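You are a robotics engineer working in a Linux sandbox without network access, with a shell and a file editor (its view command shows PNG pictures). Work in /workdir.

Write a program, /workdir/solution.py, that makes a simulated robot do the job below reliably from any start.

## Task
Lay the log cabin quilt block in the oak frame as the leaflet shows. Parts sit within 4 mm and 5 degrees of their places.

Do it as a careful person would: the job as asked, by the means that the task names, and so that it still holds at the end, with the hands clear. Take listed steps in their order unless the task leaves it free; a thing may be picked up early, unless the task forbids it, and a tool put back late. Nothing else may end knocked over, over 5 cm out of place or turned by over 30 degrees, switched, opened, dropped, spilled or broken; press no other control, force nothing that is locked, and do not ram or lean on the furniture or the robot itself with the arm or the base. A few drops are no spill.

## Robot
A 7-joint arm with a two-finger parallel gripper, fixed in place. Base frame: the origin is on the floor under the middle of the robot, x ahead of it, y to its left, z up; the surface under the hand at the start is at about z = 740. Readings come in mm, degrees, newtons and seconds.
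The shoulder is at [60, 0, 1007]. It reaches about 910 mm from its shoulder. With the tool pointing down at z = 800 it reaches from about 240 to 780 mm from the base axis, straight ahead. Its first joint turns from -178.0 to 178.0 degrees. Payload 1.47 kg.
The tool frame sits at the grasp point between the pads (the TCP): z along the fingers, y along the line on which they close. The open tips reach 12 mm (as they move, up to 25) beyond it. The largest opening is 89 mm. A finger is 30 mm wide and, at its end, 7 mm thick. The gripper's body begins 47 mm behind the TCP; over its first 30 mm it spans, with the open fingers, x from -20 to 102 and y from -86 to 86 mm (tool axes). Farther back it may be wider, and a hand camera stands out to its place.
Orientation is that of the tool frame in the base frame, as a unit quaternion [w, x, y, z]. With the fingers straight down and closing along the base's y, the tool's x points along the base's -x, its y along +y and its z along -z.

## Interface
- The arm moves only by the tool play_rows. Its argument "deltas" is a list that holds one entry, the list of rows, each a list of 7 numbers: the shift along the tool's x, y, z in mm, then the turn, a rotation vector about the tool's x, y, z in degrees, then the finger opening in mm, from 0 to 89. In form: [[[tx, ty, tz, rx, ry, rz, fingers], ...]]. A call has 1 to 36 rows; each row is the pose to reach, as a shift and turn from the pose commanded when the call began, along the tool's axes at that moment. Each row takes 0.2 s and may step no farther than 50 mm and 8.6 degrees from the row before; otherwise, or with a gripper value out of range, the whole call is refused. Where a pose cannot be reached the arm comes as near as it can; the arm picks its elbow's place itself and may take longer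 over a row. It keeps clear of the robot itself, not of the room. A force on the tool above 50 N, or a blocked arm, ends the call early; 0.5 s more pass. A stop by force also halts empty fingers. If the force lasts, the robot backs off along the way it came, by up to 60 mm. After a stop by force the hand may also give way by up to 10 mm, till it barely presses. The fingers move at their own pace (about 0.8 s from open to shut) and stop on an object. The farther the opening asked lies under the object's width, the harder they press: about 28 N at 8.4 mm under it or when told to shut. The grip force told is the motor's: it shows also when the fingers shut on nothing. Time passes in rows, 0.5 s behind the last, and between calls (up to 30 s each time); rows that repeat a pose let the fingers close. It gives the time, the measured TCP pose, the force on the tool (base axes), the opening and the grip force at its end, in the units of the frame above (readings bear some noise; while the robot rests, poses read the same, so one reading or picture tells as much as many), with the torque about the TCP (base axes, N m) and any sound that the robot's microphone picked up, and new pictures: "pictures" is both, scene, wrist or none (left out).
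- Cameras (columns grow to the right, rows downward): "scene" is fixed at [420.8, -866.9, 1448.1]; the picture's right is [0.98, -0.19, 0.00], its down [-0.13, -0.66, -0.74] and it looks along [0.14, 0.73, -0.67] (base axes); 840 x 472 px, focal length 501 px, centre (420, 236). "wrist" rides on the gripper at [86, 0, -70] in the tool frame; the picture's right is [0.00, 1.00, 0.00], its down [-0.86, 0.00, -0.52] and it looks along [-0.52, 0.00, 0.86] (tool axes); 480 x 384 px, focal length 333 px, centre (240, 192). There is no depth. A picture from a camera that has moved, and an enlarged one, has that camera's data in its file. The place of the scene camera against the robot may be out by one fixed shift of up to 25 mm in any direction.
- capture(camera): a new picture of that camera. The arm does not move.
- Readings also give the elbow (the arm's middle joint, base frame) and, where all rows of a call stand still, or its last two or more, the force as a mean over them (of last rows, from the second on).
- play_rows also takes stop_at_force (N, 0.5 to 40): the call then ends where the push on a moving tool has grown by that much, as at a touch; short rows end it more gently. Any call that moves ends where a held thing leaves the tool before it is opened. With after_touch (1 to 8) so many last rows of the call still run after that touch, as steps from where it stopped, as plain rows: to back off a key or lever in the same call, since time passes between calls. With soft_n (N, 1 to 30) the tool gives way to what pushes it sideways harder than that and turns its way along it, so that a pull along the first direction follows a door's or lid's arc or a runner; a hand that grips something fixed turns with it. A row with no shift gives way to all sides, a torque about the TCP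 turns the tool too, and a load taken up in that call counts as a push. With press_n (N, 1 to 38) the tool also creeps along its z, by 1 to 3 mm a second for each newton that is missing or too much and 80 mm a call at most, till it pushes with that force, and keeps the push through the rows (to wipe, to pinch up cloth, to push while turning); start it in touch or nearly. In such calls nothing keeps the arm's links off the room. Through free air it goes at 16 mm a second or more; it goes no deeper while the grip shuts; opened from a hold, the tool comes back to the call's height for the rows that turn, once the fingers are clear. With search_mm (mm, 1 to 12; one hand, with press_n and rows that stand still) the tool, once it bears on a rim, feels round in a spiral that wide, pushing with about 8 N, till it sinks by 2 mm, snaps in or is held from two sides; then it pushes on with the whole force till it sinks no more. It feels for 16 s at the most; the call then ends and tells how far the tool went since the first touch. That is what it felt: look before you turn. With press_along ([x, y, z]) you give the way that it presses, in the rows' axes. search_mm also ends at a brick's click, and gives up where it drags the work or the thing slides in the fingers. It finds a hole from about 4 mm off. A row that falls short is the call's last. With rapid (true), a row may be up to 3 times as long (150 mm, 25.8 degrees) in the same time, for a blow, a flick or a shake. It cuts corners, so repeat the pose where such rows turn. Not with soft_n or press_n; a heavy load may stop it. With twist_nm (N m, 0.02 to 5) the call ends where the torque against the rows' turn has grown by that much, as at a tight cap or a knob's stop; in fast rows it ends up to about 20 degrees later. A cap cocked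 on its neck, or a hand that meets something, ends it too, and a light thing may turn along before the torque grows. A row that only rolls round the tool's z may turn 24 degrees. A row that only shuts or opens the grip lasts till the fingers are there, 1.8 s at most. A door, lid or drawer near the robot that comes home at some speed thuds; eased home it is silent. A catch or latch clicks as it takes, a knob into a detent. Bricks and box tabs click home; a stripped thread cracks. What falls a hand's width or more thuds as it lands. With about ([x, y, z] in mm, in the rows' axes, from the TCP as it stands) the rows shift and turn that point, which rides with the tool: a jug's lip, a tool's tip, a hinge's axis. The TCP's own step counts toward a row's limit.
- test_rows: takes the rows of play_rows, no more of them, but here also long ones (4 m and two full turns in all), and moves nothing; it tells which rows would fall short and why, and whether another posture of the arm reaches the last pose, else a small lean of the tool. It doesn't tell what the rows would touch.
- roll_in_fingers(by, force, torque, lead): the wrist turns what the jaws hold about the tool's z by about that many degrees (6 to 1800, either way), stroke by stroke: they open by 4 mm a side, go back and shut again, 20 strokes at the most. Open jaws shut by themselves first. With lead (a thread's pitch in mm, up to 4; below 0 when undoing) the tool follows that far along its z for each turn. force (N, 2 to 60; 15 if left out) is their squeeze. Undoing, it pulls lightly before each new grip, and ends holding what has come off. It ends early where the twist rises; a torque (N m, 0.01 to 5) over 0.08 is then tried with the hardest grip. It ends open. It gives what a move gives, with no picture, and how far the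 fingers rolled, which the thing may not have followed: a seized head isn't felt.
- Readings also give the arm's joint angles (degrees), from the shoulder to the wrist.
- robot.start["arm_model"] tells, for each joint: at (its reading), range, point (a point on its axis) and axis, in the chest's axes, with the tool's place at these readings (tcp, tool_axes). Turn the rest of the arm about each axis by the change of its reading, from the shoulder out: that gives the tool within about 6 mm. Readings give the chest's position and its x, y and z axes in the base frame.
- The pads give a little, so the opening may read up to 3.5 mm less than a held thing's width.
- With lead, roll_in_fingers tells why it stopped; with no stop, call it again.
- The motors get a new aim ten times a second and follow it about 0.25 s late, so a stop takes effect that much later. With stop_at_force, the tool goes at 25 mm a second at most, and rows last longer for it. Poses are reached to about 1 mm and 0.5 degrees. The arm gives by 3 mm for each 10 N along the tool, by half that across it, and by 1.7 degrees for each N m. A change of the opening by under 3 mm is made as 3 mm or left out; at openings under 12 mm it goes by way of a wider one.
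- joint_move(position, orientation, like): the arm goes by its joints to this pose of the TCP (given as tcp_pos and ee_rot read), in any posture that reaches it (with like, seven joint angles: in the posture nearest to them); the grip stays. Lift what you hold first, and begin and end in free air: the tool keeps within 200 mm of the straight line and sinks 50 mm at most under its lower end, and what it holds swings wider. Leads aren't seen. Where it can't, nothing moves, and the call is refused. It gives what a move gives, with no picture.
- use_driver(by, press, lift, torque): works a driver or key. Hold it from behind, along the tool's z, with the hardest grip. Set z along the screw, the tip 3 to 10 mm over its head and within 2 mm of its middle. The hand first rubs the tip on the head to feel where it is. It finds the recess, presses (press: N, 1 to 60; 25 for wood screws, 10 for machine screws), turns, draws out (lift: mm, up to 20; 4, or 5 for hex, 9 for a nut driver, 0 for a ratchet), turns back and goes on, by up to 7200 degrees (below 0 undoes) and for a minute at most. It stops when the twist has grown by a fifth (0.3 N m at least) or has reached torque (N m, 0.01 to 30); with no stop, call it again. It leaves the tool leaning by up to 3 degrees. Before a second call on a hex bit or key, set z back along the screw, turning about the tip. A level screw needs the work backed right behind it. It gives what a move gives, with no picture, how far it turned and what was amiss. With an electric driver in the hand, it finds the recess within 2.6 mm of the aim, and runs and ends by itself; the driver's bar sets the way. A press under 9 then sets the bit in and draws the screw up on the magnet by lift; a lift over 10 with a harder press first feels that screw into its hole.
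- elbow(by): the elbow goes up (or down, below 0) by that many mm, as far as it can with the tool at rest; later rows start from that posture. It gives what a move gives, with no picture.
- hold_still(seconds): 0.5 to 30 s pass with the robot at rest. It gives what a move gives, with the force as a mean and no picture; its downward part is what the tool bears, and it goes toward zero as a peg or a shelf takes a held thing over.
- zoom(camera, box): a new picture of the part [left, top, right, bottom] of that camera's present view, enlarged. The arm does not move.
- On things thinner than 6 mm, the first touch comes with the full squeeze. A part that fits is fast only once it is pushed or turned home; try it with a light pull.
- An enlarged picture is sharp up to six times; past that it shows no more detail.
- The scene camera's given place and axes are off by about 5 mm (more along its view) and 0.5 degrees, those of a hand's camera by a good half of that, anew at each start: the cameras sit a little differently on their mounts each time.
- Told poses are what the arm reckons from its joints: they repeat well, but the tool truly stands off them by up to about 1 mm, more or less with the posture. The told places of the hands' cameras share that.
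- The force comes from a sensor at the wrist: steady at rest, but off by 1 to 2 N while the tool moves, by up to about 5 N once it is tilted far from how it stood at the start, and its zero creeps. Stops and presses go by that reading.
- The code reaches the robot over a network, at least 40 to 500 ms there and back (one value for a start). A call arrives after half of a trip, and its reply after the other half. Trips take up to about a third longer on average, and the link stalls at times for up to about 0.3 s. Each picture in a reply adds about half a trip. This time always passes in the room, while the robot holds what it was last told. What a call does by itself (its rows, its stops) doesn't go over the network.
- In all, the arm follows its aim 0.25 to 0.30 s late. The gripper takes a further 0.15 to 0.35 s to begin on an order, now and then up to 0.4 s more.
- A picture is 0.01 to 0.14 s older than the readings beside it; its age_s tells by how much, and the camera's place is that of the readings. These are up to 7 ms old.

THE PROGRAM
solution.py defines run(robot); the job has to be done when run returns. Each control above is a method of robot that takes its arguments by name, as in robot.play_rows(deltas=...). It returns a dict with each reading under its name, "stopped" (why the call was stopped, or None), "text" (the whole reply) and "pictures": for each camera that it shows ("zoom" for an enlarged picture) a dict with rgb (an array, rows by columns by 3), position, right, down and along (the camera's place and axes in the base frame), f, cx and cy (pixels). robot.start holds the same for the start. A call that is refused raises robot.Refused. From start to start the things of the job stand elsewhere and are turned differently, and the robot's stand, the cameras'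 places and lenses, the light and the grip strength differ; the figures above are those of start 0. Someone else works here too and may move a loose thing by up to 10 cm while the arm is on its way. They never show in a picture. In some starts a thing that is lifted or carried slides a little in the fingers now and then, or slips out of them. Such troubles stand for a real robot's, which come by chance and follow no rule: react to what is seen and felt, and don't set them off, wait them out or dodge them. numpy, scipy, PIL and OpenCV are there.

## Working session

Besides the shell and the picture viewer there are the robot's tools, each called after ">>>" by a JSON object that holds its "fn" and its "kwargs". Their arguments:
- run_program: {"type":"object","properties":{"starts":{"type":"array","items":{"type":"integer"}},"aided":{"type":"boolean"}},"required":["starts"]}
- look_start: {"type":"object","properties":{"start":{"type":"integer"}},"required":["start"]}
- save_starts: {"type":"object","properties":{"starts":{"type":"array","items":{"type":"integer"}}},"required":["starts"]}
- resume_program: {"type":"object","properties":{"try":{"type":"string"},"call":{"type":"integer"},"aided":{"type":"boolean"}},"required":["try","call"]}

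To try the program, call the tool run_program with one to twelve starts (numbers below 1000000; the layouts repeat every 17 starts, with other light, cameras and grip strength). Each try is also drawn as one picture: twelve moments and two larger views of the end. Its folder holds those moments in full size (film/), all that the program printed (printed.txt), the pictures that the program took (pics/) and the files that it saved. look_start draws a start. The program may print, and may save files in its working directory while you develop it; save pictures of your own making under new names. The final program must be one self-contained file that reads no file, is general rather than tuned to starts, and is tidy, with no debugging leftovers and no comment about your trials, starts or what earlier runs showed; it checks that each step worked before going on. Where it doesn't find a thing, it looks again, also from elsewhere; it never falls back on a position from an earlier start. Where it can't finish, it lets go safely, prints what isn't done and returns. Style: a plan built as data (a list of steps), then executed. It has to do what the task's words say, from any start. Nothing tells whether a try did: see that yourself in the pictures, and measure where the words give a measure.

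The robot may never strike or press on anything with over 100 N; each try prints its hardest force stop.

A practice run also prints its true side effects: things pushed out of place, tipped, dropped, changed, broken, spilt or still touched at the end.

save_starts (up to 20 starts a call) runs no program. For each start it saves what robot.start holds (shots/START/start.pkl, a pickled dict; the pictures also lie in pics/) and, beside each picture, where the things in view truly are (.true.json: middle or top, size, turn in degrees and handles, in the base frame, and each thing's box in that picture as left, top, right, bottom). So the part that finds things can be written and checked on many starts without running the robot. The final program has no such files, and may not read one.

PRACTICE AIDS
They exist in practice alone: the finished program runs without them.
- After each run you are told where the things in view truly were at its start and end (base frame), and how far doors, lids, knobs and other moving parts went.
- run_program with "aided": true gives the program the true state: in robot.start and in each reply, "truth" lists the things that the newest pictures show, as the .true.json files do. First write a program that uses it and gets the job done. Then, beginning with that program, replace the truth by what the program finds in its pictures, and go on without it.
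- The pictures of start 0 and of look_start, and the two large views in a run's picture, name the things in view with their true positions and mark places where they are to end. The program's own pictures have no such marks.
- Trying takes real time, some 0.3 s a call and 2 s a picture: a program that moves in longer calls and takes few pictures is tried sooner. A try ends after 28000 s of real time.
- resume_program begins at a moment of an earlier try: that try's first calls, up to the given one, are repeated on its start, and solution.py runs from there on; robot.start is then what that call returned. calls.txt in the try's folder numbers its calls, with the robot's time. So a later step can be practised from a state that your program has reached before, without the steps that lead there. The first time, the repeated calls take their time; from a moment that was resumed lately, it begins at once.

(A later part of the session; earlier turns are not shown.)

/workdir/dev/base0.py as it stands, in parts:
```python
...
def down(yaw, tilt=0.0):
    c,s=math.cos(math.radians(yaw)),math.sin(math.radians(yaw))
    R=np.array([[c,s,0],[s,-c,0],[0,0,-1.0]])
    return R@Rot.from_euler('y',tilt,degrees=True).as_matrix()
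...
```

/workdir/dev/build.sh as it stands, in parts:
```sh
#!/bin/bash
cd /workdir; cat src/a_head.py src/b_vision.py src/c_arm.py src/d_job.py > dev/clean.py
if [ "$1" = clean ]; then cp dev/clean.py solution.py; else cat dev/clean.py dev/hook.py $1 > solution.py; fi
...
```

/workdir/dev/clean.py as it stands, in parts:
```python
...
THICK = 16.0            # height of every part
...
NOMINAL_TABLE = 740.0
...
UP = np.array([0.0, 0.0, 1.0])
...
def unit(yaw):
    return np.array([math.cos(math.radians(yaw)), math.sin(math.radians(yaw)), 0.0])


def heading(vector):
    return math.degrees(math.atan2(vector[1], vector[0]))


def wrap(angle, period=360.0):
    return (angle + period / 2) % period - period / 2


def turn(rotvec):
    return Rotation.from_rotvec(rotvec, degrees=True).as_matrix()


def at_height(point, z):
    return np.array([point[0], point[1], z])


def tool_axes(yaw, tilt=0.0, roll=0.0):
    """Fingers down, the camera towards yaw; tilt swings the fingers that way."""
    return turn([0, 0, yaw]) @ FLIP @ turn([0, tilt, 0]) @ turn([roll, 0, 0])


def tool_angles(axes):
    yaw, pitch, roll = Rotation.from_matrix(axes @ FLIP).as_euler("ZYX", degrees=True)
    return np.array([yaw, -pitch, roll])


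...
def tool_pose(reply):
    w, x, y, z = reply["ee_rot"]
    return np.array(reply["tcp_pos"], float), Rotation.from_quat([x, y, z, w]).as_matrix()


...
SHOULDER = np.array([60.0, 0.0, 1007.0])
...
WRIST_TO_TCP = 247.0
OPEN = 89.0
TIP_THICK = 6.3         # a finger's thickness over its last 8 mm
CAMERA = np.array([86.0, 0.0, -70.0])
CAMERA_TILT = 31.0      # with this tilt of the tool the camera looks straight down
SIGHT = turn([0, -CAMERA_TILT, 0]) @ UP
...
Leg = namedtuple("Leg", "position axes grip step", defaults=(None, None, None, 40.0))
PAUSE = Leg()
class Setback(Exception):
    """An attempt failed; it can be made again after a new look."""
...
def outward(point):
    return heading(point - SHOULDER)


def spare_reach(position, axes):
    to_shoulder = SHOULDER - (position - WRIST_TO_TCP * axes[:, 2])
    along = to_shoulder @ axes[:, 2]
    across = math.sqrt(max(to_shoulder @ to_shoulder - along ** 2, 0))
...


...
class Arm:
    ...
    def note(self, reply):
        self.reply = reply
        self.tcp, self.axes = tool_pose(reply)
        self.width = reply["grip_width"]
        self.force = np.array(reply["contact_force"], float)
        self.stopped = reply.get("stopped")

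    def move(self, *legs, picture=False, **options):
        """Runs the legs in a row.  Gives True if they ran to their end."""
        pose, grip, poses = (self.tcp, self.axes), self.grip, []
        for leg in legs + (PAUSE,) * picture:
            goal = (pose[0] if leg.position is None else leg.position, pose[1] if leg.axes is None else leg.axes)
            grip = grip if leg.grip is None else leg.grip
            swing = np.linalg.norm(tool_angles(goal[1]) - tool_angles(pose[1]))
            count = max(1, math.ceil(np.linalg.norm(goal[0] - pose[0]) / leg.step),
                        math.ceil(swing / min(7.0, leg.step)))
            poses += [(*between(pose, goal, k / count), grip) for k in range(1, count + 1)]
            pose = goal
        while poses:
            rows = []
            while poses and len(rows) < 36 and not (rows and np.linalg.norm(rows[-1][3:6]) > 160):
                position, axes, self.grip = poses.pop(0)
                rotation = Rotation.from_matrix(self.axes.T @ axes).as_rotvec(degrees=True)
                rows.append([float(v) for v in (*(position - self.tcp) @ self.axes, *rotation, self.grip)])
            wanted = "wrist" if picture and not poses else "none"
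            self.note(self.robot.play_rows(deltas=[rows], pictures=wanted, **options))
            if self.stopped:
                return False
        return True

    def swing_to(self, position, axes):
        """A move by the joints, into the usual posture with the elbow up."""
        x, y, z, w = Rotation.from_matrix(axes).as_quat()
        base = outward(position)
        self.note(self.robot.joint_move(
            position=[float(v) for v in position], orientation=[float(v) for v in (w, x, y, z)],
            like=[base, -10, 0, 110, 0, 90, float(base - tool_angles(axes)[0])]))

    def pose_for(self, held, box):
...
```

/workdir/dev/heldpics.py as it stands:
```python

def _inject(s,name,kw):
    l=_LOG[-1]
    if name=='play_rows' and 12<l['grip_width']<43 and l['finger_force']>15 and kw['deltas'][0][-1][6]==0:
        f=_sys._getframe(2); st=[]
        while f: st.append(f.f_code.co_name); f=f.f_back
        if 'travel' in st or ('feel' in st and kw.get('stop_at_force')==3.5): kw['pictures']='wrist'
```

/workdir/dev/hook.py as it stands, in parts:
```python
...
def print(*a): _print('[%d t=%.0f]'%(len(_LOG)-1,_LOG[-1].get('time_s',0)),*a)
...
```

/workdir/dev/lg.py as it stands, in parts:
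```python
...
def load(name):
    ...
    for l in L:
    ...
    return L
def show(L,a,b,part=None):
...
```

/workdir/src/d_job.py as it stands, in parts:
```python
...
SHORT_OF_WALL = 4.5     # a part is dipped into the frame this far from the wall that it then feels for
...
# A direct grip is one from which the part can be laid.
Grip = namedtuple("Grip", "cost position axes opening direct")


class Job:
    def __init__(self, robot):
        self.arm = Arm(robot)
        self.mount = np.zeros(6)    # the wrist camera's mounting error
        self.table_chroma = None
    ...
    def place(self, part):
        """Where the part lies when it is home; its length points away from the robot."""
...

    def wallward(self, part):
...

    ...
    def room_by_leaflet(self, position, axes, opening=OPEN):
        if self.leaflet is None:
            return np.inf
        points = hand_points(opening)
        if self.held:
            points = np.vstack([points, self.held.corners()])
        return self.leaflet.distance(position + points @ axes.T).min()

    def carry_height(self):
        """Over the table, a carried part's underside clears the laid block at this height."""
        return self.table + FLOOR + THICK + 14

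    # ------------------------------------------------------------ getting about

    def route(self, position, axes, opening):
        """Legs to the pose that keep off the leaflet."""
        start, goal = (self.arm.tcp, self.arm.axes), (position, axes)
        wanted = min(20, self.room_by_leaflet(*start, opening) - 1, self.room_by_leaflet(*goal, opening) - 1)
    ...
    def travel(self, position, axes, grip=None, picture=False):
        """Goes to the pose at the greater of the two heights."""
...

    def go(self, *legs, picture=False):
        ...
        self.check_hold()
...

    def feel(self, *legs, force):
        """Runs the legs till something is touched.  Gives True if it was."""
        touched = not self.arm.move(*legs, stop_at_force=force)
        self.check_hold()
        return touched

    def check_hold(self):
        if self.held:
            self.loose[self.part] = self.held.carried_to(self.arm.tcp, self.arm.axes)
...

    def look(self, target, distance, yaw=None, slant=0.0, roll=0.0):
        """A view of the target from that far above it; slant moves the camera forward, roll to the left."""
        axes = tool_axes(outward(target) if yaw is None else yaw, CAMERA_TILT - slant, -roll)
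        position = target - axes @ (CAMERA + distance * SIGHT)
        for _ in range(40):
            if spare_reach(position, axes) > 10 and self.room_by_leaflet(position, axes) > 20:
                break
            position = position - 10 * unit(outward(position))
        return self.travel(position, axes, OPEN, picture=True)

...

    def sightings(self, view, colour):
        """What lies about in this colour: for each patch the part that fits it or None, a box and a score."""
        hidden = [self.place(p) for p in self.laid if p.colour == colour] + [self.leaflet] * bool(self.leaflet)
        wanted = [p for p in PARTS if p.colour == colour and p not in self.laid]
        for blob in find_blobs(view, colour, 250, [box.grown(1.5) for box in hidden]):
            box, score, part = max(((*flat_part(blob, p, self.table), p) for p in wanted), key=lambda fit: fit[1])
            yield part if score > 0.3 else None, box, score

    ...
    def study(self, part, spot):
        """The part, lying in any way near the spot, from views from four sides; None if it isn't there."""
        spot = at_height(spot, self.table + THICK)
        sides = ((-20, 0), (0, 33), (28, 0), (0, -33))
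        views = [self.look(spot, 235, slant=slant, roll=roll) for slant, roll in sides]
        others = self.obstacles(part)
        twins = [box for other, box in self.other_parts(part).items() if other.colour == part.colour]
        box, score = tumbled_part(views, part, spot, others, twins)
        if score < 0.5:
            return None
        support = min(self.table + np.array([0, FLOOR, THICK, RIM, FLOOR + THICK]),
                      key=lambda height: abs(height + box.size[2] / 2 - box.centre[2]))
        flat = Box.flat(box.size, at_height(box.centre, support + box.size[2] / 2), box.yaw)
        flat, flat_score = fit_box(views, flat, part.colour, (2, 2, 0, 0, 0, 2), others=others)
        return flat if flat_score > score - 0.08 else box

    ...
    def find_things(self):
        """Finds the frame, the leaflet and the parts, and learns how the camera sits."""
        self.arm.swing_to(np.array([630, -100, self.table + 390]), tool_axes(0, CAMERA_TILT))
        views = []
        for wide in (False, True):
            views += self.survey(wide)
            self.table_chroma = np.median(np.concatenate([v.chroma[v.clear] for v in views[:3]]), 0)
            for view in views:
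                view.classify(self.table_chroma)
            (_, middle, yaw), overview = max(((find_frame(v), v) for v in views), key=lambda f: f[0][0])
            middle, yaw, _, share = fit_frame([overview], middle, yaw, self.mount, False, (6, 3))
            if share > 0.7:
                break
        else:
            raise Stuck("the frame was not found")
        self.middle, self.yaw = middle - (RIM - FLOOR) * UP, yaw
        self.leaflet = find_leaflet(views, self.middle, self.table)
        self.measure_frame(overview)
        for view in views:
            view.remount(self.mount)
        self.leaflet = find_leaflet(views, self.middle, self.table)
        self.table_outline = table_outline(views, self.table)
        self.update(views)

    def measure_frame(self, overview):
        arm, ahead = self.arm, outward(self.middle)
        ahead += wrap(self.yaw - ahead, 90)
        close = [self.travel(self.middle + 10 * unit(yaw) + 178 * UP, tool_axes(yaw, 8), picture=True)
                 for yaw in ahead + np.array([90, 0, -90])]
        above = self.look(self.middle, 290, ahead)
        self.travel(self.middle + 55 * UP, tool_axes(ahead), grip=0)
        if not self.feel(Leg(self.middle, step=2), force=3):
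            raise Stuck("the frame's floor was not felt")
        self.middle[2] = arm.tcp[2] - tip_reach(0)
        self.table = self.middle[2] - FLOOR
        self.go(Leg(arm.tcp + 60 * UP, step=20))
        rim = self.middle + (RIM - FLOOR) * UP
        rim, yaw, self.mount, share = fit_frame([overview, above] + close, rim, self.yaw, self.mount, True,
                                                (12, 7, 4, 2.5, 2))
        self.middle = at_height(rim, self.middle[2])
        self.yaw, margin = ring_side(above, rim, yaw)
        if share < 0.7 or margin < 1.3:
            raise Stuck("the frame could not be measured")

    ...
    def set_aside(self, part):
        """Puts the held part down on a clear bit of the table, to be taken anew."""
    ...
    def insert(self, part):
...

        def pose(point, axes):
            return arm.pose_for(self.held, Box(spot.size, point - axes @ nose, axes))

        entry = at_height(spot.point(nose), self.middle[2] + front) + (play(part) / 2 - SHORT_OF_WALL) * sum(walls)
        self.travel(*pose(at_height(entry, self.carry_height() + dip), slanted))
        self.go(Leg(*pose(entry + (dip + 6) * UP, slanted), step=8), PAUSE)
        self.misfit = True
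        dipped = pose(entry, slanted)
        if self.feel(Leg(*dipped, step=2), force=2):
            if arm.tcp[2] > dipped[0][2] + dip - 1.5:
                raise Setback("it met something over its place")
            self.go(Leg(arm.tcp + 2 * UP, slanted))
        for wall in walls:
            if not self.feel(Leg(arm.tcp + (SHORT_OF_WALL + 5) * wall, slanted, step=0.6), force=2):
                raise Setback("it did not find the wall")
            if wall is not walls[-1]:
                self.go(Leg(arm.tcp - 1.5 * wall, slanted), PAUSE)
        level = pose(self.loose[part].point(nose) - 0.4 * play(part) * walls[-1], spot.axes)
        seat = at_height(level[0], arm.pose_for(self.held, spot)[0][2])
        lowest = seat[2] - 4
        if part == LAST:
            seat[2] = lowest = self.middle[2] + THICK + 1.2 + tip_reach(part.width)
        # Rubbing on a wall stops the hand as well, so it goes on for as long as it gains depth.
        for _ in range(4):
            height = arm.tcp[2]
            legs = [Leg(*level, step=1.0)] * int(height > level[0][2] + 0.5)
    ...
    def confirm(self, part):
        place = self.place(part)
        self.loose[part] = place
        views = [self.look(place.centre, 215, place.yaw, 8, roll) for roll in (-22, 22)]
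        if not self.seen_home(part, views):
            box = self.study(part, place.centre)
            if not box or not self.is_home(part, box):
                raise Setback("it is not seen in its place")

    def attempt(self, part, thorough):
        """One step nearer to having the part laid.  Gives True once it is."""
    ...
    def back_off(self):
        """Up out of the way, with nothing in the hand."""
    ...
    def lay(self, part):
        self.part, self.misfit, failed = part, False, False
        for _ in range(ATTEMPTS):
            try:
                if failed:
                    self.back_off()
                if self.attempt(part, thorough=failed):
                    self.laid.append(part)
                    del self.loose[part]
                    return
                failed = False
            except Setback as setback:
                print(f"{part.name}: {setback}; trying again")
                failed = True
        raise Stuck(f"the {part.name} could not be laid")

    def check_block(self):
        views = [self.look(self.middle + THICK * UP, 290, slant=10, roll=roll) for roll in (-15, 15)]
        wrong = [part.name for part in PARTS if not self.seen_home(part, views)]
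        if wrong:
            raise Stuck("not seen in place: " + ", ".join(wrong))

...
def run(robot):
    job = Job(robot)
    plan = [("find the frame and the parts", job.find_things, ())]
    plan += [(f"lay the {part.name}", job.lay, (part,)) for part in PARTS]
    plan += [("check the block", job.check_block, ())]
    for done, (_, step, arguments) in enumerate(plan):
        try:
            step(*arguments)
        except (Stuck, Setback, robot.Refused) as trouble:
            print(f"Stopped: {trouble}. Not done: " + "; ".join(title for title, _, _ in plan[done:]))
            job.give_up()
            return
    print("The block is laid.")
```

```bash
cd /workdir && python3 dev/lg.py 011_start0 16 66 "short orange" | cut -c1-150; python3 dev/lg.py 011_start8 14 27 "long orange"| cut -c1-150; python3 dev/lg.py 011_start6 14 23 "long orange"| cut -c1-150
```

```text
16 pick/go 3 P 735.6 67.1 769.7 15.2 0.2 -0.1 F 0.0 -0.2 0.4 w 19.5  548.0 -277.0 748.0 -12.0 0
17 pick/go 4  735.3 67.8 811.2 15.2 0.2 -0.1 F -0.2 -0.2 -0.4 w 19.5 
18 travel/go 18 P 691.7 -119.4 815.7 -90.2 -2.4 -0.0 F -0.1 -0.1 -0.3 w 19.5  548.0 -277.0 748.0 -12.0 0
19 insert/go 4  690.4 -119.4 799.1 -90.2 -2.5 0.1 F -0.1 -0.2 -0.3 w 19.5 
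20 insert/feel 6  690.8 -119.0 788.5 -90.2 -3.0 0.1 F 0.0 -0.2 -0.3 w 19.5 
21 insert/feel 36  691.1 -120.0 787.9 -90.3 -3.0 21.6 F -1.5 0.4 0.4 w 19.5 
22 insert/feel 36  690.0 -121.8 788.6 -90.2 -2.9 41.7 F -3.5 1.0 1.0 w 19.5 TOUCH
23 insert/feel 35 P 698.0 -121.7 785.5 -90.2 -1.8 22.1 F -1.8 -0.3 2.3 w 19.5 TOUCH 548.0 -277.0 748.0 -12.0 0
24 insert/feel 19 P 697.8 -121.5 784.0 -90.2 -0.5 18.4 F -1.5 -0.5 1.1 w 19.5 TOUCH 548.0 -277.0 748.0 -12.0 0
25 let_go/go 1  697.8 -121.3 783.5 -90.2 -1.1 18.0 F -1.3 0.1 0.5 w 24.8 
26 let_go/go 4  693.4 -120.3 805.7 -90.2 -1.1 18.0 F -1.4 0.2 0.2 w 24.8 
27 travel/go 5  671.2 -100.7 800.6 -90.4 -0.1 0.1 F 0.1 -0.3 0.0 w 0.0 
28 push_home/go 1  670.6 -101.0 800.4 -90.4 -0.2 0.1 F 0.0 -0.4 0.1 w 0.0 
29 push_home/feel 5  671.3 -98.8 785.6 -89.9 0.3 -0.0 F -0.1 -0.4 0.0 w 0.0 
30 push_home/feel 21  695.4 -100.3 787.3 -90.0 0.3 -0.2 F -1.5 0.0 0.2 w 0.0 TOUCH
31 push_home/go 8  689.8 -99.6 811.5 -89.9 0.2 -0.1 F 0.0 -0.1 -0.1 w 0.0 
32 travel/go 9 P 667.8 -81.6 867.0 -90.3 23.1 21.9 F -1.8 -0.3 1.6 w 88.8  548.0 -277.0 748.0 -12.0 0
33 travel/go 10 P 664.6 -70.5 867.6 -90.3 22.8 -21.7 F 1.1 -0.5 0.1 w 88.8  548.0 -277.0 748.0 -12.0 0
34 travel/go 13 P 516.4 -256.6 903.1 -29.2 30.9 -0.3 F -1.8 -0.1 1.5 w 88.8  548.0 -277.0 748.0 -12.0 0
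35 travel/go 10 P 559.4 -278.8 829.7 -11.9 0.0 -0.1 F 0.1 -0.1 -0.1 w 70.0  548.0 -277.0 748.0 -12.0 0
36 pick/go 4  560.0 -279.3 795.5 -11.9 0.1 -0.1 F 0.2 -0.4 0.1 w 34.0 
37 pick/feel 7  559.6 -277.8 768.8 -11.6 -0.1 0.1 F -0.1 -0.1 -0.1 w 34.0 
38 pick/go 3 P 559.5 -277.8 768.9 -11.6 -0.1 0.1 F -0.2 -0.1 0.1 w 19.5  549.0 -276.0 748.0 -12.0 0
39 pick/go 4  560.0 -278.1 812.0 -11.6 -0.0 0.1 F 0.1 -0.1 -0.5 w 19.5 
40 travel/go 7 P 628.1 -160.3 811.4 0.0 -1.4 0.2 F 0.0 -0.3 -0.5 w 19.5  616.0 -160.0 791.0 0.0 1
41 insert/go 2  627.9 -160.8 804.2 -0.5 -0.9 0.2 F 0.0 -0.5 -0.4 w 19.5 
42 insert/feel 7  628.3 -161.0 790.8 -0.0 -1.5 -0.3 F 0.2 -0.4 -0.4 w 19.5 
43 insert/feel 36  629.4 -161.2 791.0 -0.4 -1.4 21.3 F -0.2 0.2 -1.3 w 19.5 
44 insert/feel 36  631.1 -161.2 791.1 0.2 -1.5 42.9 F -1.0 1.2 -2.6 w 19.5 
45 insert/feel 36  631.2 -161.2 790.5 -0.2 -1.0 64.1 F -2.0 2.2 -2.8 w 19.5 
46 insert/feel 36  632.5 -161.3 792.1 0.1 -1.4 69.1 F -2.2 2.3 -2.5 w 19.5 TOUCH
47 insert/feel 36 P 632.0 -148.2 782.3 -0.3 -0.6 26.3 F -0.7 0.7 -1.3 w 19.5  621.0 -139.0 764.0 0.0 26
48 insert/feel 22 P 631.5 -146.6 782.3 0.0 -0.1 17.1 F -0.4 -0.2 -0.2 w 19.5 TOUCH 620.0 -140.0 762.0 0.0 17
49 let_go/go 1  631.8 -146.4 781.0 0.0 -0.3 16.6 F -0.6 0.3 -0.2 w 24.8 
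50 let_go/go 4  631.5 -151.2 803.4 -0.1 -0.2 16.6 F -0.2 0.2 -1.0 w 24.8 
51 travel/go 5  619.7 -139.7 800.0 -0.1 -0.1 -0.0 F 0.0 -0.3 0.0 w 0.0 
52 push_home/go 1  619.9 -139.8 800.3 -0.1 -0.1 0.1 F 0.0 -0.4 0.2 w 0.0 
53 push_home/feel 5  620.3 -140.7 792.3 -0.1 -0.1 0.1 F -0.1 -0.2 1.1 w 0.0 TOUCH
54 back_off/go 3  620.1 -139.9 813.7 -0.1 -0.1 -0.0 F 0.2 -0.2 -0.1 w 0.0 
55 travel/go 10 P 582.3 -131.3 901.3 -14.1 30.9 -0.1 F -2.4 0.2 1.2 w 88.8  621.0 -140.0 760.0 0.0 0
56 travel/go 6 P 540.1 -119.1 865.8 -13.8 51.1 -0.2 F -3.7 0.7 2.1 w 88.8  621.0 -140.0 760.0 0.0 0
57 travel/go 9 P 609.4 -63.1 868.9 -14.3 31.3 -32.5 F -1.5 -0.2 2.3 w 88.8  621.0 -140.0 760.0 0.0 0
58 travel/go 10 P 638.4 -130.2 889.5 -13.8 8.0 -6.2 F -0.1 0.0 0.7 w 88.8  621.0 -140.0 760.0 0.0 0
59 travel/go 10 P 574.6 -200.7 868.3 -14.1 30.9 33.4 F -3.0 1.1 0.1 w 88.8  621.0 -140.0 760.0 0.0 0
60 travel/go 10  617.0 -120.2 867.9 -0.6 1.1 1.2 F -0.3 -0.2 0.2 w 0.0 
61 push_home/go 1  617.0 -121.1 867.3 -0.6 1.3 1.0 F -0.1 -0.1 0.1 w 0.0 
62 push_home/feel 28  620.0 -118.4 786.1 -0.5 -0.2 -0.1 F 0.3 -0.2 0.1 w 0.0 
63 push_home/feel 29  618.2 -140.9 786.5 -0.5 0.3 -0.1 F -0.1 -0.1 -0.2 w 0.0 
64 push_home/go 8  618.2 -134.7 812.2 -0.5 0.3 -0.1 F -0.3 -0.5 -0.2 w 0.0 
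65 back_off/go 1  618.1 -134.8 812.9 -0.5 0.2 -0.1 F -0.1 -0.2 -0.3 w 0.0 
14 pick/go 4  729.3 78.0 794.8 10.0 -0.1 -0.1 F 0.2 -0.5 0.4 w 34.1 
15 pick/feel 7  729.2 78.5 768.6 9.5 -0.0 -0.1 F 0.1 -0.4 0.3 w 34.1 
16 pick/go 3 P 729.3 78.4 768.8 9.5 -0.0 -0.1 F 0.3 -0.3 0.6 w 20.0  707.0 74.0 748.0 10.0 0
17 pick/go 4  729.0 78.3 811.2 9.5 -0.0 -0.1 F -0.1 -0.3 -0.2 w 20.0 
18 travel/go 17 P 692.2 -120.6 813.4 -90.3 -3.1 0.2 F 0.1 -0.2 -0.2 w 20.0  692.0 -97.0 794.0 -90.0 3
19 insert/go 3  692.8 -120.4 797.6 -90.2 -3.1 0.2 F 0.1 -0.3 0.4 w 19.6 
20 insert/feel 6  691.8 -119.9 787.7 -90.7 -2.9 -0.3 F 0.1 -0.2 0.3 w 19.6 
21 insert/feel 36  688.1 -121.2 787.4 -90.5 -2.7 -18.7 F 0.0 0.0 0.3 w 19.6 
22 insert/feel 36  688.0 -120.7 787.1 -90.5 -2.7 -18.7 F 0.0 -0.4 -0.1 w 19.6 
23 back_off/go 3  685.1 -121.1 814.4 -90.5 -2.7 -18.7 F 0.5 -0.1 -0.1 w 19.6 
24 travel/go 10 P 672.9 -124.4 814.2 -90.7 -2.6 -17.7 F 0.5 -0.1 -0.3 w 19.6  667.0 -101.0 795.0 -91.0 18
25 set_aside/feel 36  671.8 -125.0 814.1 -90.7 -2.6 -17.7 F 0.6 -0.4 -0.3 w 19.6 
14 pick/go 4  721.7 73.4 795.3 9.5 0.2 0.1 F -0.2 0.4 0.1 w 34.0 
15 pick/feel 7  720.0 73.5 767.7 9.3 -0.1 -0.2 F -0.1 -0.3 0.2 w 34.0 
16 pick/go 3 P 720.4 73.8 768.2 9.3 -0.1 -0.1 F -0.1 0.1 -0.1 w 19.7  699.0 70.0 748.0 9.0 0
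17 pick/go 4  720.2 73.4 809.6 9.3 -0.1 -0.1 F 0.0 0.0 -0.8 w 19.7 
18 travel/go 17 P 692.0 -119.6 814.9 -90.3 -2.8 -0.1 F 0.0 0.1 -0.2 w 19.7  692.0 -97.0 792.0 -90.0 1
19 insert/go 4  691.4 -119.7 796.9 -90.2 -3.0 -0.1 F -0.3 0.0 -0.3 w 19.7 
20 insert/feel 6  691.9 -120.2 791.3 -90.3 -3.0 -0.1 F -0.1 -0.7 0.0 w 19.7 TOUCH
21 back_off/go 3  691.3 -119.4 814.3 -90.2 -3.0 -0.1 F -0.2 0.1 -0.5 w 19.7 
22 travel/go 10 P 463.3 -168.9 809.8 -90.1 -0.6 -0.1 F -0.1 0.0 -0.2 w 19.7  463.0 -147.0 786.0 -90.0 3
```

```bash
cd /workdir && cat > /tmp/t1.py <<'EOF'
exec(open('/workdir/dev/lg.py').read().split("if __name__")[0])
L=load('011_start0')
for i in (58,63,74):
    print(L[i]['text'][:600]); print(np.array(L[i]['call'][1]['deltas'][0]).round(1)[[0,1,-2,-1]], {k:v for k,v in L[i]['call'][1].items() if k!='deltas'}, L[i]['time_s']-L[i-1]['time_s'])
show(L,66,77,'short orange')
for i in (56,57,58,59,60): print([ (k,v) for k,v in L[i].items() if 'joint' in k], [p.get('age_s') for p in L[i]['pictures'].values()])
EOF
python3 /tmp/t1.py
```

```text
time_s: 174.7
tcp_pos: [638.4, -130.2, 889.5]
ee_rot: [0.062, 0.988, -0.123, 0.063]
contact_force: [-0.1, 0.0, 0.7]
torque: [0.01, 0.0, 0.01]
grip_width: 88.8
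finger_force: 0.2
joint angles: [-14.9, 67.4, 29.3, 26.5, 145.4, -82.6, -167.5]
elbow: [344.9, -49.0, 1076.9]
out of reach, approached as far as the arm can: row 7 (row 7: the arm is stretched; short by 4.0 mm and 2.0 degrees)
joints allow a turn about the tool's z of: [350.0, -10.0]
chest position: [-0.0, -0.0, 1007.2]
chest axes: [[1.0, -0.0001, 0.0], [0.0001, 1.0, 0.0], [0.0, 0.0, 1.0]]
[[ 10.4   9.2 -14.5  -0.    0.    0.   89. ]
 [ 17.1  15.6  -5.6   4.7  -3.5  -2.1  89. ]
 [ 57.1  53.7  47.5  32.  -27.4  -8.4  89. ]
 [ 57.1  53.7  47.5  32.  -27.4  -8.4  89. ]] {'pictures': 'wrist'} 2.5
time_s: 190.6
tcp_pos: [618.2, -140.9, 786.5]
ee_rot: [0.001, 1.0, -0.004, 0.003]
contact_force: [-0.1, -0.1, -0.2]
torque: [0.01, -0.01, 0.0]
grip_width: 0.0
finger_force: 22.2
joint angles: [-25.7, 87.4, 89.3, 29.3, 91.7, -91.7, -175.9]
elbow: [346.0, -80.0, 1020.1]
out of reach, approached as far as the arm can: row 9 (row 9: joint 7 at its end (1 is at the shoulder); short by 4.0 mm and 0.0 degrees)
joints allow a turn about the tool's z of: [350.0, 0.0]
chest position: [-0.0, -0.0, 1007.2]
chest axes: [[1.0, 0.0, 0.0], [0.0, 1.0, 0.0], [0.0, 0.0, 1.0]]
[[ 0.   2.8 -0.  -0.  -0.   0.   0. ]
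 [ 0.   5.7 -0.  -0.  -0.   0.   0. ]
 [ 0.2 53.6 -0.1 -0.  -0.   0.   0. ]
 [ 0.2 54.4 -0.1 -0.  -0.   0.   0. ]] {'pictures': 'none', 'stop_at_force': 4} 2.5
time_s: 218.3
tcp_pos: [617.6, -140.9, 786.5]
ee_rot: [-0.002, 1.0, -0.002, 0.004]
contact_force: [0.0, -0.4, -0.1]
torque: [0.06, -0.01, -0.01]
grip_width: 0.0
finger_force: 23.1
joint angles: [-28.0, 87.7, 90.6, 33.6, 90.8, -91.8, -174.2]
elbow: [343.1, -91.0, 1019.0]
out of reach, approached as far as the arm can: row 3 (row 3: joint 7 at its end (1 is at the shoulder); short by 4.0 mm and 0.0 degrees)
joints allow a turn about the tool's z of: [350.0, 0.0]
chest position: [-0.0, -0.0, 1007.2]
chest axes: [[1.0, 0.0, 0.0], [0.0, 1.0, 0.0], [0.0, 0.0, 1.0]]
[[ 0.1  2.7  0.  -0.  -0.   0.   0. ]
 [ 0.3  5.3  0.  -0.  -0.   0.   0. ]
 [ 1.3 35.1  0.  -0.  -0.   0.   0. ]
 [ 1.3 36.   0.  -0.  -0.   0.   0. ]] {'pictures': 'none', 'stop_at_force': 4} 1.3000000000000114
66 travel/go 10 P 616.8 -134.6 842.6 -0.5 0.7 -0.2 F -0.1 -0.5 -0.1 w 0.0  621.0 -158.0 760.0 -1.0 0
67 travel/go 11 P 541.9 -136.5 865.8 -15.8 50.7 -0.1 F -3.7 0.7 2.1 w 88.4  621.0 -158.0 760.0 -1.0 0
68 travel/go 9 P 614.0 -82.2 868.6 -15.7 31.3 -33.0 F -1.6 0.1 2.2 w 88.4  621.0 -158.0 760.0 -1.0 0
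69 travel/go 10 P 639.2 -148.3 888.1 -15.7 8.9 -7.2 F -0.5 0.1 0.5 w 88.4  621.0 -158.0 760.0 -1.0 0
70 travel/go 10 P 574.1 -220.2 868.9 -16.1 31.1 33.2 F -3.2 1.1 0.1 w 88.4  621.0 -158.0 760.0 -1.0 0
71 travel/go 10  615.4 -142.5 868.3 -1.4 2.5 2.2 F -0.1 0.1 -0.2 w 0.0 
72 push_home/go 1  615.3 -142.5 868.3 -1.4 2.5 2.2 F -0.1 -0.2 -0.3 w 0.0 
73 push_home/feel 28  618.6 -136.8 786.4 -0.2 0.5 0.1 F 0.1 0.0 0.0 w 0.0 
74 push_home/feel 23  617.6 -140.9 786.5 -0.2 0.5 0.2 F 0.0 -0.4 -0.1 w 0.0 
75 push_home/go 8  618.0 -135.5 811.3 -0.2 0.5 0.2 F -0.2 -0.4 -0.2 w 0.0 
76 back_off/go 1  617.9 -135.6 813.3 -0.2 0.5 0.2 F -0.1 -0.5 -0.3 w 0.0 
[('joint angles', [-18.3, 12.0, 4.9, 156.8, 1.6, -39.9, -1.9]), ("joints allow a turn about the tool's z of", [290.0, -290.0])] [0.027]
[('joint angles', [12.6, 42.7, 3.5, 87.9, 122.3, -57.4, -104.9]), ("joints allow a turn about the tool's z of", [310.0, -70.0])] [0.037]
[('joint angles', [-14.9, 67.4, 29.3, 26.5, 145.4, -82.6, -167.5]), ("joints allow a turn about the tool's z of", [350.0, -10.0])] [0.021]
[('joint angles', [-81.6, 82.3, 94.1, 87.4, 123.2, -57.5, -175.6]), ("joints allow a turn about the tool's z of", [360.0, 0.0])] [0.044]
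[('joint angles', [-23.5, 77.1, 76.7, 27.8, 108.8, -94.1, -175.7]), ("joints allow a turn about the tool's z of", [350.0, 0.0])] []
```

```bash
cd /workdir && cat > /tmp/t1.py <<'EOF'
exec(open('/workdir/dev/lg.py').read().split("if __name__")[0])
L=load('010_start0')
for i,l in enumerate(L[:300]):
    J=l['joint angles']; p,R=tool_pose(l)
    if i<12 or abs(J[4])>50 or J[5]<12 or 'out of reach' in l.get('text',''): print(i,l['stack'][-2:],p.round(),tool_angles(R).round(),J,'OOR'*('out of reach' in l.get('text','')))
L=load('011_start0')
for i in (31,32,33,34,35,55): print(i,L[i]['joint angles'])
import pickle
s=pickle.load(open(glob.glob('shots/*/start.pkl')[0],'rb')); print(s['arm_model'])
EOF
python3 /tmp/t1.py
```

```text
0 [] [ 382. -352.  981.] [180.  -0.   0.] [-47.4, 1.0, -0.2, 113.4, 0.0, 65.5, 132.4] 
1 ['find_things'] [ 630. -100. 1130.] [ 0. 31. -0.] [-25.4, -2.9, 13.2, 105.2, 9.3, 47.7, -16.6] 
2 ['look', 'travel'] [ 628. -100. 1126.] [ 0. 31.  0.] [-25.4, -3.5, 13.1, 106.5, 9.6, 47.0, -16.8] 
3 ['look', 'travel'] [ 626. -390. 1126.] [ 0. 31. -0.] [-40.9, 24.6, 0.7, 68.7, 21.7, 63.4, -46.1] 
4 ['look', 'travel'] [ 627.  200. 1128.] [-0. 31.  0.] [-6.1, 2.9, 29.9, 98.7, -16.8, 50.9, 31.0] 
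5 ['measure_frame', 'travel'] [636. -89. 930.] [90.  8.  0.] [-27.2, 25.7, 19.2, 90.7, -0.3, 66.2, -99.2] 
6 ['measure_frame', 'travel'] [644. -98. 931.] [ 0.  8. -0.] [-13.8, 19.1, 4.4, 100.7, -0.1, 52.0, -9.6] 
7 ['measure_frame', 'travel'] [ 634. -107.  930.] [-90.   8.  -0.] [1.2, 23.3, -10.9, 93.4, -3.8, 62.7, 83.2] 
8 ['look', 'travel'] [596. -99. 938.] [-0. 31. -0.] [-6.9, 1.1, -3.3, 133.3, 18.1, 15.7, -25.9] 
9 ['measure_frame', 'travel'] [634. -97. 807.] [-0. -0.  0.] [-7.6, 32.2, -2.4, 100.0, 1.8, 47.8, -10.6] 
10 ['find_things', 'measure_frame'] [635. -98. 776.] [-0. -0.  0.] [-7.7, 35.5, -2.3, 100.4, 2.0, 44.2, -10.8] 
11 ['find_things', 'measure_frame'] [634. -97. 836.] [-0. -0.  0.] [-7.5, 29.5, -2.5, 99.1, 1.7, 51.4, -10.5] 
12 ['look', 'travel'] [676.  58. 901.] [ 6. 31. -0.] [4.3, 17.1, 1.0, 120.1, -1.2, 11.9, 0.7] 
33 ['look', 'travel'] [ 516. -257.  901.] [-29.  31.  -0.] [-14.5, 1.8, -14.7, 140.7, 1.8, 6.6, -1.3] 
64 ['look', 'travel'] [442. 203. 902.] [28. 31. -0.] [12.3, -15.5, 19.9, 157.7, 21.6, 6.8, -15.8] 
82 ['look', 'travel'] [ 429. -133.  902.] [-20.  31.   0.] [-1.6, -25.1, -26.5, 163.9, -40.2, 9.9, 29.2] 
102 ['look', 'travel'] [518. 131. 902.] [16. 31.  0.] [15.6, -6.5, 0.5, 150.0, 0.7, 5.7, -0.5] 
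133 ['look', 'travel'] [ 460. -251.  901.] [-32.  31.   0.] [-36.2, -7.2, 4.5, 151.1, 2.7, 4.9, -1.9] 
153 ['look', 'travel'] [ 472. -310.  901.] [-37.  31.   0.] [-22.7, 0.5, -14.0, 142.3, 2.0, 6.3, -2.1] 
184 ['look', 'travel'] [ 563. -314.  901.] [-32.  31.  -0.] [-24.0, 13.0, -7.5, 126.1, 6.6, 9.9, -5.3] 
204 ['look', 'travel'] [564. 304. 902.] [31. 31. -0.] [22.3, 12.5, 8.3, 126.7, -8.2, 10.1, 6.4] 
211 ['look', 'travel'] [563. 304. 901.] [31. 31.  0.] [21.6, 12.4, 8.9, 127.0, -7.7, 9.7, 6.0] 
257 ['carry', 'travel'] [654.  84. 815.] [ 8. 27. -0.] [5.5, 25.4, 1.9, 122.4, -6.0, 5.3, 4.9] 
258 ['attempt', 'set_aside'] [654.  84. 782.] [ 8. 27. -0.] [7.0, 30.1, 0.2, 122.4, -6.5, 0.1, 5.6] 
259 ['attempt', 'set_aside'] [655.  83. 772.] [ 8. 27.  0.] [6.0, 31.5, 1.1, 122.2, -6.4, -1.2, 5.3] 
260 ['set_aside', 'let_go'] [655.  83. 772.] [ 8. 27.  0.] [6.0, 31.5, 1.1, 122.2, -6.4, -1.2, 5.3] 
261 ['set_aside', 'let_go'] [654.  83. 818.] [ 8. 27.  0.] [4.5, 25.0, 2.8, 123.0, -5.9, 4.6, 4.6] 
262 ['look', 'travel'] [647.  82. 902.] [ 8. 31.  0.] [2.5, 13.0, 5.2, 125.8, -4.1, 10.4, 3.1] 
31 [7.1, 44.4, -22.0, 81.9, 17.8, 57.1, 71.1]
32 [36.1, 28.9, -42.8, 115.9, -8.1, 19.3, 93.9]
33 [15.3, 60.7, -32.0, 47.7, 4.0, 96.9, 87.6]
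34 [9.1, 1.9, -37.9, 140.6, 3.5, 7.0, -2.4]
35 [-4.0, 31.7, -29.1, 101.6, 19.0, 51.5, -29.5]
55 [11.5, 4.7, -24.6, 137.4, 8.4, 7.4, -6.4]
{'at': [-56.71, -29.69, -0.96, 137.9, -0.5, 71.79, 122.64], 'range': [[-175.0, 175.0], [-116.0, 118.0], [-175.0, 175.0], [-3.0, 181.0], [-175.0, 175.0], [-95.0, 178.0], [-175.0, 175.0]], 'point': [[60.0, 0.0, 0.0], [60.0, 0.0, 0.0], [-19.7, 121.3, 254.5], [4.6, 82.7, 280.5], [192.5, -212.1, 247.1], [192.5, -212.1, 247.1], [233.4, -276.1, 150.1]], 'axis': [[0.0, 0.0, 1.0], [0.8359, 0.5489, 0.0], [-0.2719, 0.4141, 0.8687], [0.8438, 0.5367, 0.0083], [0.512, -0.8002, -0.3124], [0.8423, 0.539, 0.0001], [0.0001, 0.0, -1.0]], 'slides': [False, False, False, False, False, False, False], 'tcp': [233.5, -276.1, 0.3], 'tool_axes': [[-1.0, 0.0004, -0.0001], [0.0004, 1.0, 0.0], [0.0001, 0.0, -1.0]]}
```

```bash
cd /workdir && python3 - <<'EOF'
def sub(fn,a,b,cnt=1):
    s=open(fn).read(); assert s.count(a)>=1,(fn,a); open(fn,'w').write(s.replace(a,b,cnt))
D='src/d_job.py'; C='src/c_arm.py'
sub(D,'''        dipped = pose(entry, slanted)
        if self.feel(Leg(*dipped, step=2), force=2):
            if arm.tcp[2] > dipped[0][2] + dip - 1.5:
                raise Setback("it met something over its place")
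            self.go(Leg(arm.tcp + 2 * UP, slanted))
        for wall in walls:
            if not self.feel(Leg(arm.tcp + (SHORT_OF_WALL + 5) * wall, slanted, step=0.6), force=2):
                raise Setback("it did not find the wall")
            if wall is not walls[-1]:
                self.go(Leg(arm.tcp - 1.5 * wall, slanted), PAUSE)
''','''        position, axes = pose(entry, slanted)
        if self.feel(Leg(position, axes, step=2), force=2):
            if arm.tcp[2] > position[2] + dip - 1.5:
                raise Setback("it met something over its place")
            self.go(Leg(arm.tcp + 2 * UP, axes))
        for wall in walls:
            if not self.feel(Leg(arm.tcp + (SHORT_OF_WALL + 5) * wall, axes, step=0.6), force=2):
                raise Setback("it did not find the wall")
            if wall is not walls[-1]:
                self.go(Leg(arm.tcp - 1.5 * wall, axes), PAUSE)
''')
s=open(D).read()
a=s.index('    def look(self'); b=s.index('    def sightings')
s=s[:a]+'''    def look(self, target, distance, yaw=0.0, lean=20):
        """A view of the target from that far off.

        The hand is turned by yaw from pointing away from the robot, and its fingers lean away
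        from the robot by lean degrees, or by more where reach or the leaflet call for it.
        """
        for lean in range(lean, 61, 4):
            axes = turn([0, 0, outward(target)]) @ turn([0, -lean, 0]) @ tool_axes(yaw)
            position = target - axes @ (CAMERA + distance * SIGHT)
            if spare_reach(position, axes) > 12 and self.room_by_leaflet(position, axes) > 20:
                return self.travel(position, axes, OPEN, picture=True)
        return self.look(target - 40 * unit(outward(target)), distance, yaw)

    def survey(self, wide):
        """Views of the table from high up."""
        if not wide:
            return [self.travel(*lookout(y), OPEN, picture=True) for y in (-100, -390, 200)]
        rows = ((480, (380, 130, -130, -380, -600)), (760, (-560, -280, 0, 280)))
        return [self.look(np.array([x, y, self.table]), 490, lean=28) for x, ys in rows for y in ys]

'''+s[b:]
s=s.replace('''Grip = namedtuple("Grip", "cost position axes opening direct")
''','''Grip = namedtuple("Grip", "cost position axes opening direct")


def lookout(y):
    """A tool pose high over the table, with the camera looking straight down."""
    return np.array([628, y, NOMINAL_TABLE + 387]), tool_axes(0, CAMERA_TILT)
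''')
open(D,'w').write(s)
sub(D,"self.arm.swing_to(np.array([630, -100, self.table + 390]), tool_axes(0, CAMERA_TILT))","self.arm.swing_to(*lookout(-100))")
sub(D,'''        sides = ((-20, 0), (0, 33), (28, 0), (0, -33))
        views = [self.look(spot, 235, slant=slant, roll=roll) for slant, roll in sides]
''','''        views = [self.look(spot, 235, yaw, lean) for yaw, lean in ((0, 32), (95, 4), (0, 0), (-95, 4))]
''')
sub(D,"above = self.look(self.middle, 290, ahead)","above = self.travel(self.middle - 38 * unit(ahead) + 186 * UP, tool_axes(ahead, CAMERA_TILT), picture=True)")
sub(D,'''        views = [self.look(place.centre, 215, place.yaw, 8, roll) for roll in (-22, 22)]
''','''        along, across = (wrap(yaw - outward(place.centre)) for yaw in (place.yaw, heading(-self.wallward(part))))
        views = [self.look(place.centre, 215, yaw, 0) for yaw in (along, across if abs(across) < 135 else 0)]
''')
sub(D,"views = [self.look(self.middle + THICK * UP, 290, slant=10, roll=roll) for roll in (-15, 15)]",
      "views = [self.look(self.middle + THICK * UP, 300, yaw, 8) for yaw in (80, -10)]")
sub(D,'''        if self.held:
            self.set_aside(self.part)

''','''        if self.held:
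            self.set_aside(self.part)

    def unwind(self):
        """Brings the arm back into its usual posture if it has left it."""
        arm = self.arm
        if arm.is_wound_up():
            position = at_height(SHOULDER + 480 * unit(outward(arm.tcp)), self.table + 260)
            self.go(Leg(at_height(arm.tcp, max(arm.tcp[2], self.table + 120))))
            arm.move(*self.route(position, arm.axes, OPEN))
            arm.swing_to(position, tool_axes(outward(position)))

''')
sub(D,'''                    self.back_off()
                if self.attempt(''','''                    self.back_off()
                self.unwind()
                if self.attempt(''')
sub(D,"except (Stuck, Setback, robot.Refused) as trouble:","except (Stuck, Setback) as trouble:")
sub(D,'''        touched = not self.arm.move(*legs, stop_at_force=force)
        self.check_hold()
        return touched
''','''        touched = not self.arm.move(*legs, stop_at_force=force)
        self.check_hold()
        if self.arm.stopped == OUT_OF_REACH:
            raise Setback(f"the arm did not get there ({OUT_OF_REACH})")
        return touched
''')
sub(C,'''        self.stopped = reply.get("stopped")
''','''        self.stopped = reply.get("stopped") or (OUT_OF_REACH if OUT_OF_REACH in reply.get("text", "") else None)

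    def call(self, control, **arguments):
        try:
            self.note(getattr(self.robot, control)(**arguments))
        except self.robot.Refused as refusal:
            raise Setback(f"a move was refused ({refusal})") from refusal

    def is_wound_up(self):
        """Whether the wrist has flipped over or the elbow has swung far out."""
        joints = self.reply["joint angles"]
        return abs(joints[4]) > 90 or abs(joints[2]) > 70
''')
sub(C,'''        self.force = np.array(reply["contact_force"], float)
''','')
sub(C,"for leg in legs + (PAUSE,) * picture:","for leg in (*legs, PAUSE) if picture else legs:")
sub(C,"self.note(self.robot.play_rows(deltas=[rows], pictures=wanted, **options))",'self.call("play_rows", deltas=[rows], pictures=wanted, **options)')
sub(C,'''        self.note(self.robot.joint_move(
            position=[float(v) for v in position], orientation=[float(v) for v in (w, x, y, z)],
            like=[base, -10, 0, 110, 0, 90, float(base - tool_angles(axes)[0])]))
''','''        self.call("joint_move", position=[float(v) for v in position], orientation=[float(v) for v in (w, x, y, z)],
                  like=[base, 0, 0, 110, 0, 60, float(base - tool_angles(axes)[0])])
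''')
sub(C,'''OPEN = 89.0
''','''OUT_OF_REACH = "out of reach"
OPEN = 89.0
''')
EOF
dev/build.sh dev/heldpics.py; cat > /tmp/t1.py <<'EOF'
exec(open('/workdir/dev/lg.py').read().split("if __name__")[0])
import collections
for n in ['010_start0','010_start5','010_start6','008_start1','008_start2','010_start8']:
    L=load(n); print(n,[(i,l['stack'][-1],[x for x in l['text'].split('\n') if 'out of reach' in x][0][50:130]) for i,l in enumerate(L) if 'out of reach' in l.get('text','')][:5])
exec(open('/workdir/dev/clean.py').read())
for lean in (0,20,31):
    ax=turn([0,0,0])@turn([0,-lean,0])@tool_axes(0); print(tool_angles(ax).round(1),(ax@SIGHT).round(2))
EOF
python3 /tmp/t1.py
```

```text
1333 dev/clean.py
010_start0 []
010_start5 []
010_start6 [(257, 'travel', 'w 13 (row 13: the arm is stretched; short by 4.0 mm and 5.0 degrees)')]
008_start1 []
008_start2 []
010_start8 []
[ 0. -0.  0.] [-0.52  0.   -0.86]
[ 0. 20.  0.] [-0.19  0.   -0.98]
[ 0. 31.  0.] [ 0.  0. -1.]
```

>>> {"fn": "run_program", "kwargs": {"starts": [0,6], "aided": true}}

```text
start 0: the program ran to its end; ended at 424 s after 170 calls; force stops 0; side effects: none; picture: runs/012_start0/film.png
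truly, at the start (base frame, mm): red square middle [546.0, -507.0, 748.0], turned 26.0 degrees; short yellow strip middle [549.0, 207.0, 748.0], turned 6.0 degrees; long yellow strip middle [573.0, -444.0, 748.0], turned -12.0 degrees; short teal strip middle [545.0, 76.0, 748.0], turned 25.0 degrees; long teal strip middle [692.0, -273.0, 748.0], turned 24.0 degrees; short white strip middle [881.0, 185.0, 748.0], turned -8.0 degrees; long white strip middle [700.0, 137.0, 748.0], turned 0.0 degrees; short green strip middle [596.0, 322.0, 748.0], turned 22.0 degrees; long green strip middle [737.0, -345.0, 748.0], turned -3.0 degrees; short pink strip middle [503.0, -332.0, 748.0], turned -1.0 degrees; long pink strip middle [669.0, -394.0, 748.0], turned -2.0 degrees; short blue strip middle [556.0, 141.0, 748.0], turned -8.0 degrees; long blue strip middle [742.0, 249.0, 748.0], turned 0.0 degrees; short orange strip middle [548.0, -277.0, 748.0], turned -12.0 degrees; long orange strip middle [715.0, 61.0, 748.0], turned 15.0 degrees; oak frame middle [648.0, -100.0, 750.0], turned -90.0 degrees
truly, at the end (base frame, mm): red square middle [546.0, -507.0, 748.0], turned 26.0 degrees; long yellow strip middle [573.0, -444.0, 748.0], turned -12.0 degrees; short teal strip middle [545.0, 76.0, 748.0], turned 25.0 degrees; long teal strip middle [692.0, -273.0, 748.0], turned 24.0 degrees; long green strip middle [737.0, -345.0, 748.0], turned -3.0 degrees; short pink strip middle [503.0, -332.0, 748.0], turned -1.0 degrees; long pink strip middle [669.0, -394.0, 748.0], turned -2.0 degrees; short blue strip middle [629.0, -19.0, 760.0], turned 0.0 degrees; long blue strip middle [549.0, -89.0, 760.0], turned -90.0 degrees; short orange strip middle [620.0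, -180.0, 760.0], turned 0.0 degrees; long orange strip middle [710.0, -99.0, 760.0], turned -90.0 degrees; oak frame middle [647.0, -99.0, 750.0], turned -90.0 degrees; leaflet middle [948.0, -139.0, 873.0], turned -86.0 degrees
[104 t=248] long pink strip: the arm did not get there (out of reach); trying again
[111 t=270] long pink strip: the arm did not get there (out of reach); trying again
[113 t=272] long pink strip: the arm did not get there (out of reach); trying again
[120 t=295] long pink strip: the arm did not get there (out of reach); trying again
[122 t=297] long pink strip: the arm did not get there (out of reach); trying again
[129 t=320] long pink strip: the arm did not get there (out of reach); trying again
[131 t=322] long pink strip: the arm did not get there (out of reach); trying again
[138 t=344] long pink strip: the arm did not get there (out of reach); trying again
[145 t=367] long pink strip: the arm did not get there (out of reach); trying again
[147 t=369] long pink strip: the arm did not get there (out of reach); trying again
[154 t=392] long pink strip: the arm did not get there (out of reach); trying again
[156 t=394] long pink strip: the arm did not get there (out of reach); trying again
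[163 t=416] long pink strip: the arm did not get there (out of reach); trying again
[165 t=419] long pink strip: the arm did not get there (out of reach); trying again
[167 t=421] long pink strip: the arm did not get there (out of reach); trying again
[169 t=423] long pink strip: the arm did not get there (out of reach); trying again
[169 t=423] Stopped: the long pink strip could not be laid. Not done: lay the long pink strip; lay the short pink strip; lay the long green strip; lay the short green strip; lay the long white strip; lay the short white strip; lay the long teal strip; lay the short teal strip; lay the long yellow strip; lay the short yellow strip; lay the red square; check the block

start 6: the program ran to its end; ended at 445 s after 175 calls; force stops 0; side effects: none; picture: runs/012_start6/film.png
truly, at the start (base frame, mm): red square middle [478.0, -482.0, 748.0], turned 6.0 degrees; short yellow strip middle [557.0, 229.0, 748.0], turned 23.0 degrees; long yellow strip middle [422.0, -308.0, 748.0], turned -27.0 degrees; short teal strip middle [544.0, 84.0, 748.0], turned -1.0 degrees; long teal strip middle [751.0, -307.0, 748.0], turned -11.0 degrees; short white strip middle [754.0, 264.0, 748.0], turned -10.0 degrees; long white strip middle [700.0, 157.0, 748.0], turned -14.0 degrees; short green strip middle [570.0, 324.0, 748.0], turned -26.0 degrees; long green strip middle [807.0, -355.0, 748.0], turned -1.0 degrees; short pink strip middle [607.0, -357.0, 748.0], turned -1.0 degrees; long pink strip middle [703.0, -399.0, 748.0], turned -1.0 degrees; short blue strip middle [548.0, 143.0, 748.0], turned 2.0 degrees; long blue strip middle [689.0, 214.0, 748.0], turned 5.0 degrees; short orange strip middle [593.0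, -301.0, 748.0], turned -3.0 degrees; long orange strip middle [699.0, 70.0, 748.0], turned 10.0 degrees; oak frame middle [648.0, -100.0, 750.0], turned -90.0 degrees
truly, at the end (base frame, mm): red square middle [478.0, -482.0, 748.0], turned 6.0 degrees; long yellow strip middle [422.0, -308.0, 748.0], turned -27.0 degrees; long teal strip middle [751.0, -307.0, 748.0], turned -11.0 degrees; short white strip middle [754.0, 264.0, 748.0], turned -10.0 degrees; long white strip middle [700.0, 157.0, 748.0], turned -14.0 degrees; short green strip middle [570.0, 324.0, 748.0], turned -26.0 degrees; long green strip middle [807.0, -355.0, 748.0], turned -1.0 degrees; short pink strip middle [607.0, -357.0, 748.0], turned -1.0 degrees; long pink strip middle [703.0, -399.0, 748.0], turned -1.0 degrees; short blue strip middle [629.0, -19.0, 760.0], turned 0.0 degrees; long blue strip middle [549.0, -89.0, 760.0], turned -90.0 degrees; short orange strip middle [619.0, -179.0, 760.0], turned 0.0 degrees; long orange strip middle [710.0, -99.0, 760.0], turned -90.0 degrees; oak frame middle [647.0, -99.0, 750.0], turned -90.0 degrees
[37 t=94] short orange strip: the fingers did not close on it as planned; trying again
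[104 t=249] long pink strip: the arm did not get there (out of reach); trying again
[111 t=271] long pink strip: the arm did not get there (out of reach); trying again
[113 t=273] long pink strip: the arm did not get there (out of reach); trying again
[120 t=295] long pink strip: the arm did not get there (out of reach); trying again
[122 t=297] long pink strip: the arm did not get there (out of reach); trying again
[129 t=321] long pink strip: the arm did not get there (out of reach); trying again
[131 t=323] long pink strip: the arm did not get there (out of reach); trying again
[138 t=345] long pink strip: the arm did not get there (out of reach); trying again
[145 t=367] long pink strip: the arm did not get there (out of reach); trying again
[147 t=369] long pink strip: the arm did not get there (out of reach); trying again
[154 t=391] long pink strip: the arm did not get there (out of reach); trying again
[156 t=393] long pink strip: the arm did not get there (out of reach); trying again
[163 t=417] long pink strip: the arm did not get there (out of reach); trying again
[165 t=418] long pink strip: the arm did not get there (out of reach); trying again
[172 t=442] long pink strip: the arm did not get there (out of reach); trying again
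[174 t=444] long pink strip: the arm did not get there (out of reach); trying again
[174 t=444] Stopped: the long pink strip could not be laid. Not done: lay the long pink strip; lay the short pink strip; lay the long green strip; lay the short green strip; lay the long white strip; lay the short white strip; lay the long teal strip; lay the short teal strip; lay the long yellow strip; lay the short yellow strip; lay the red square; check the block
```

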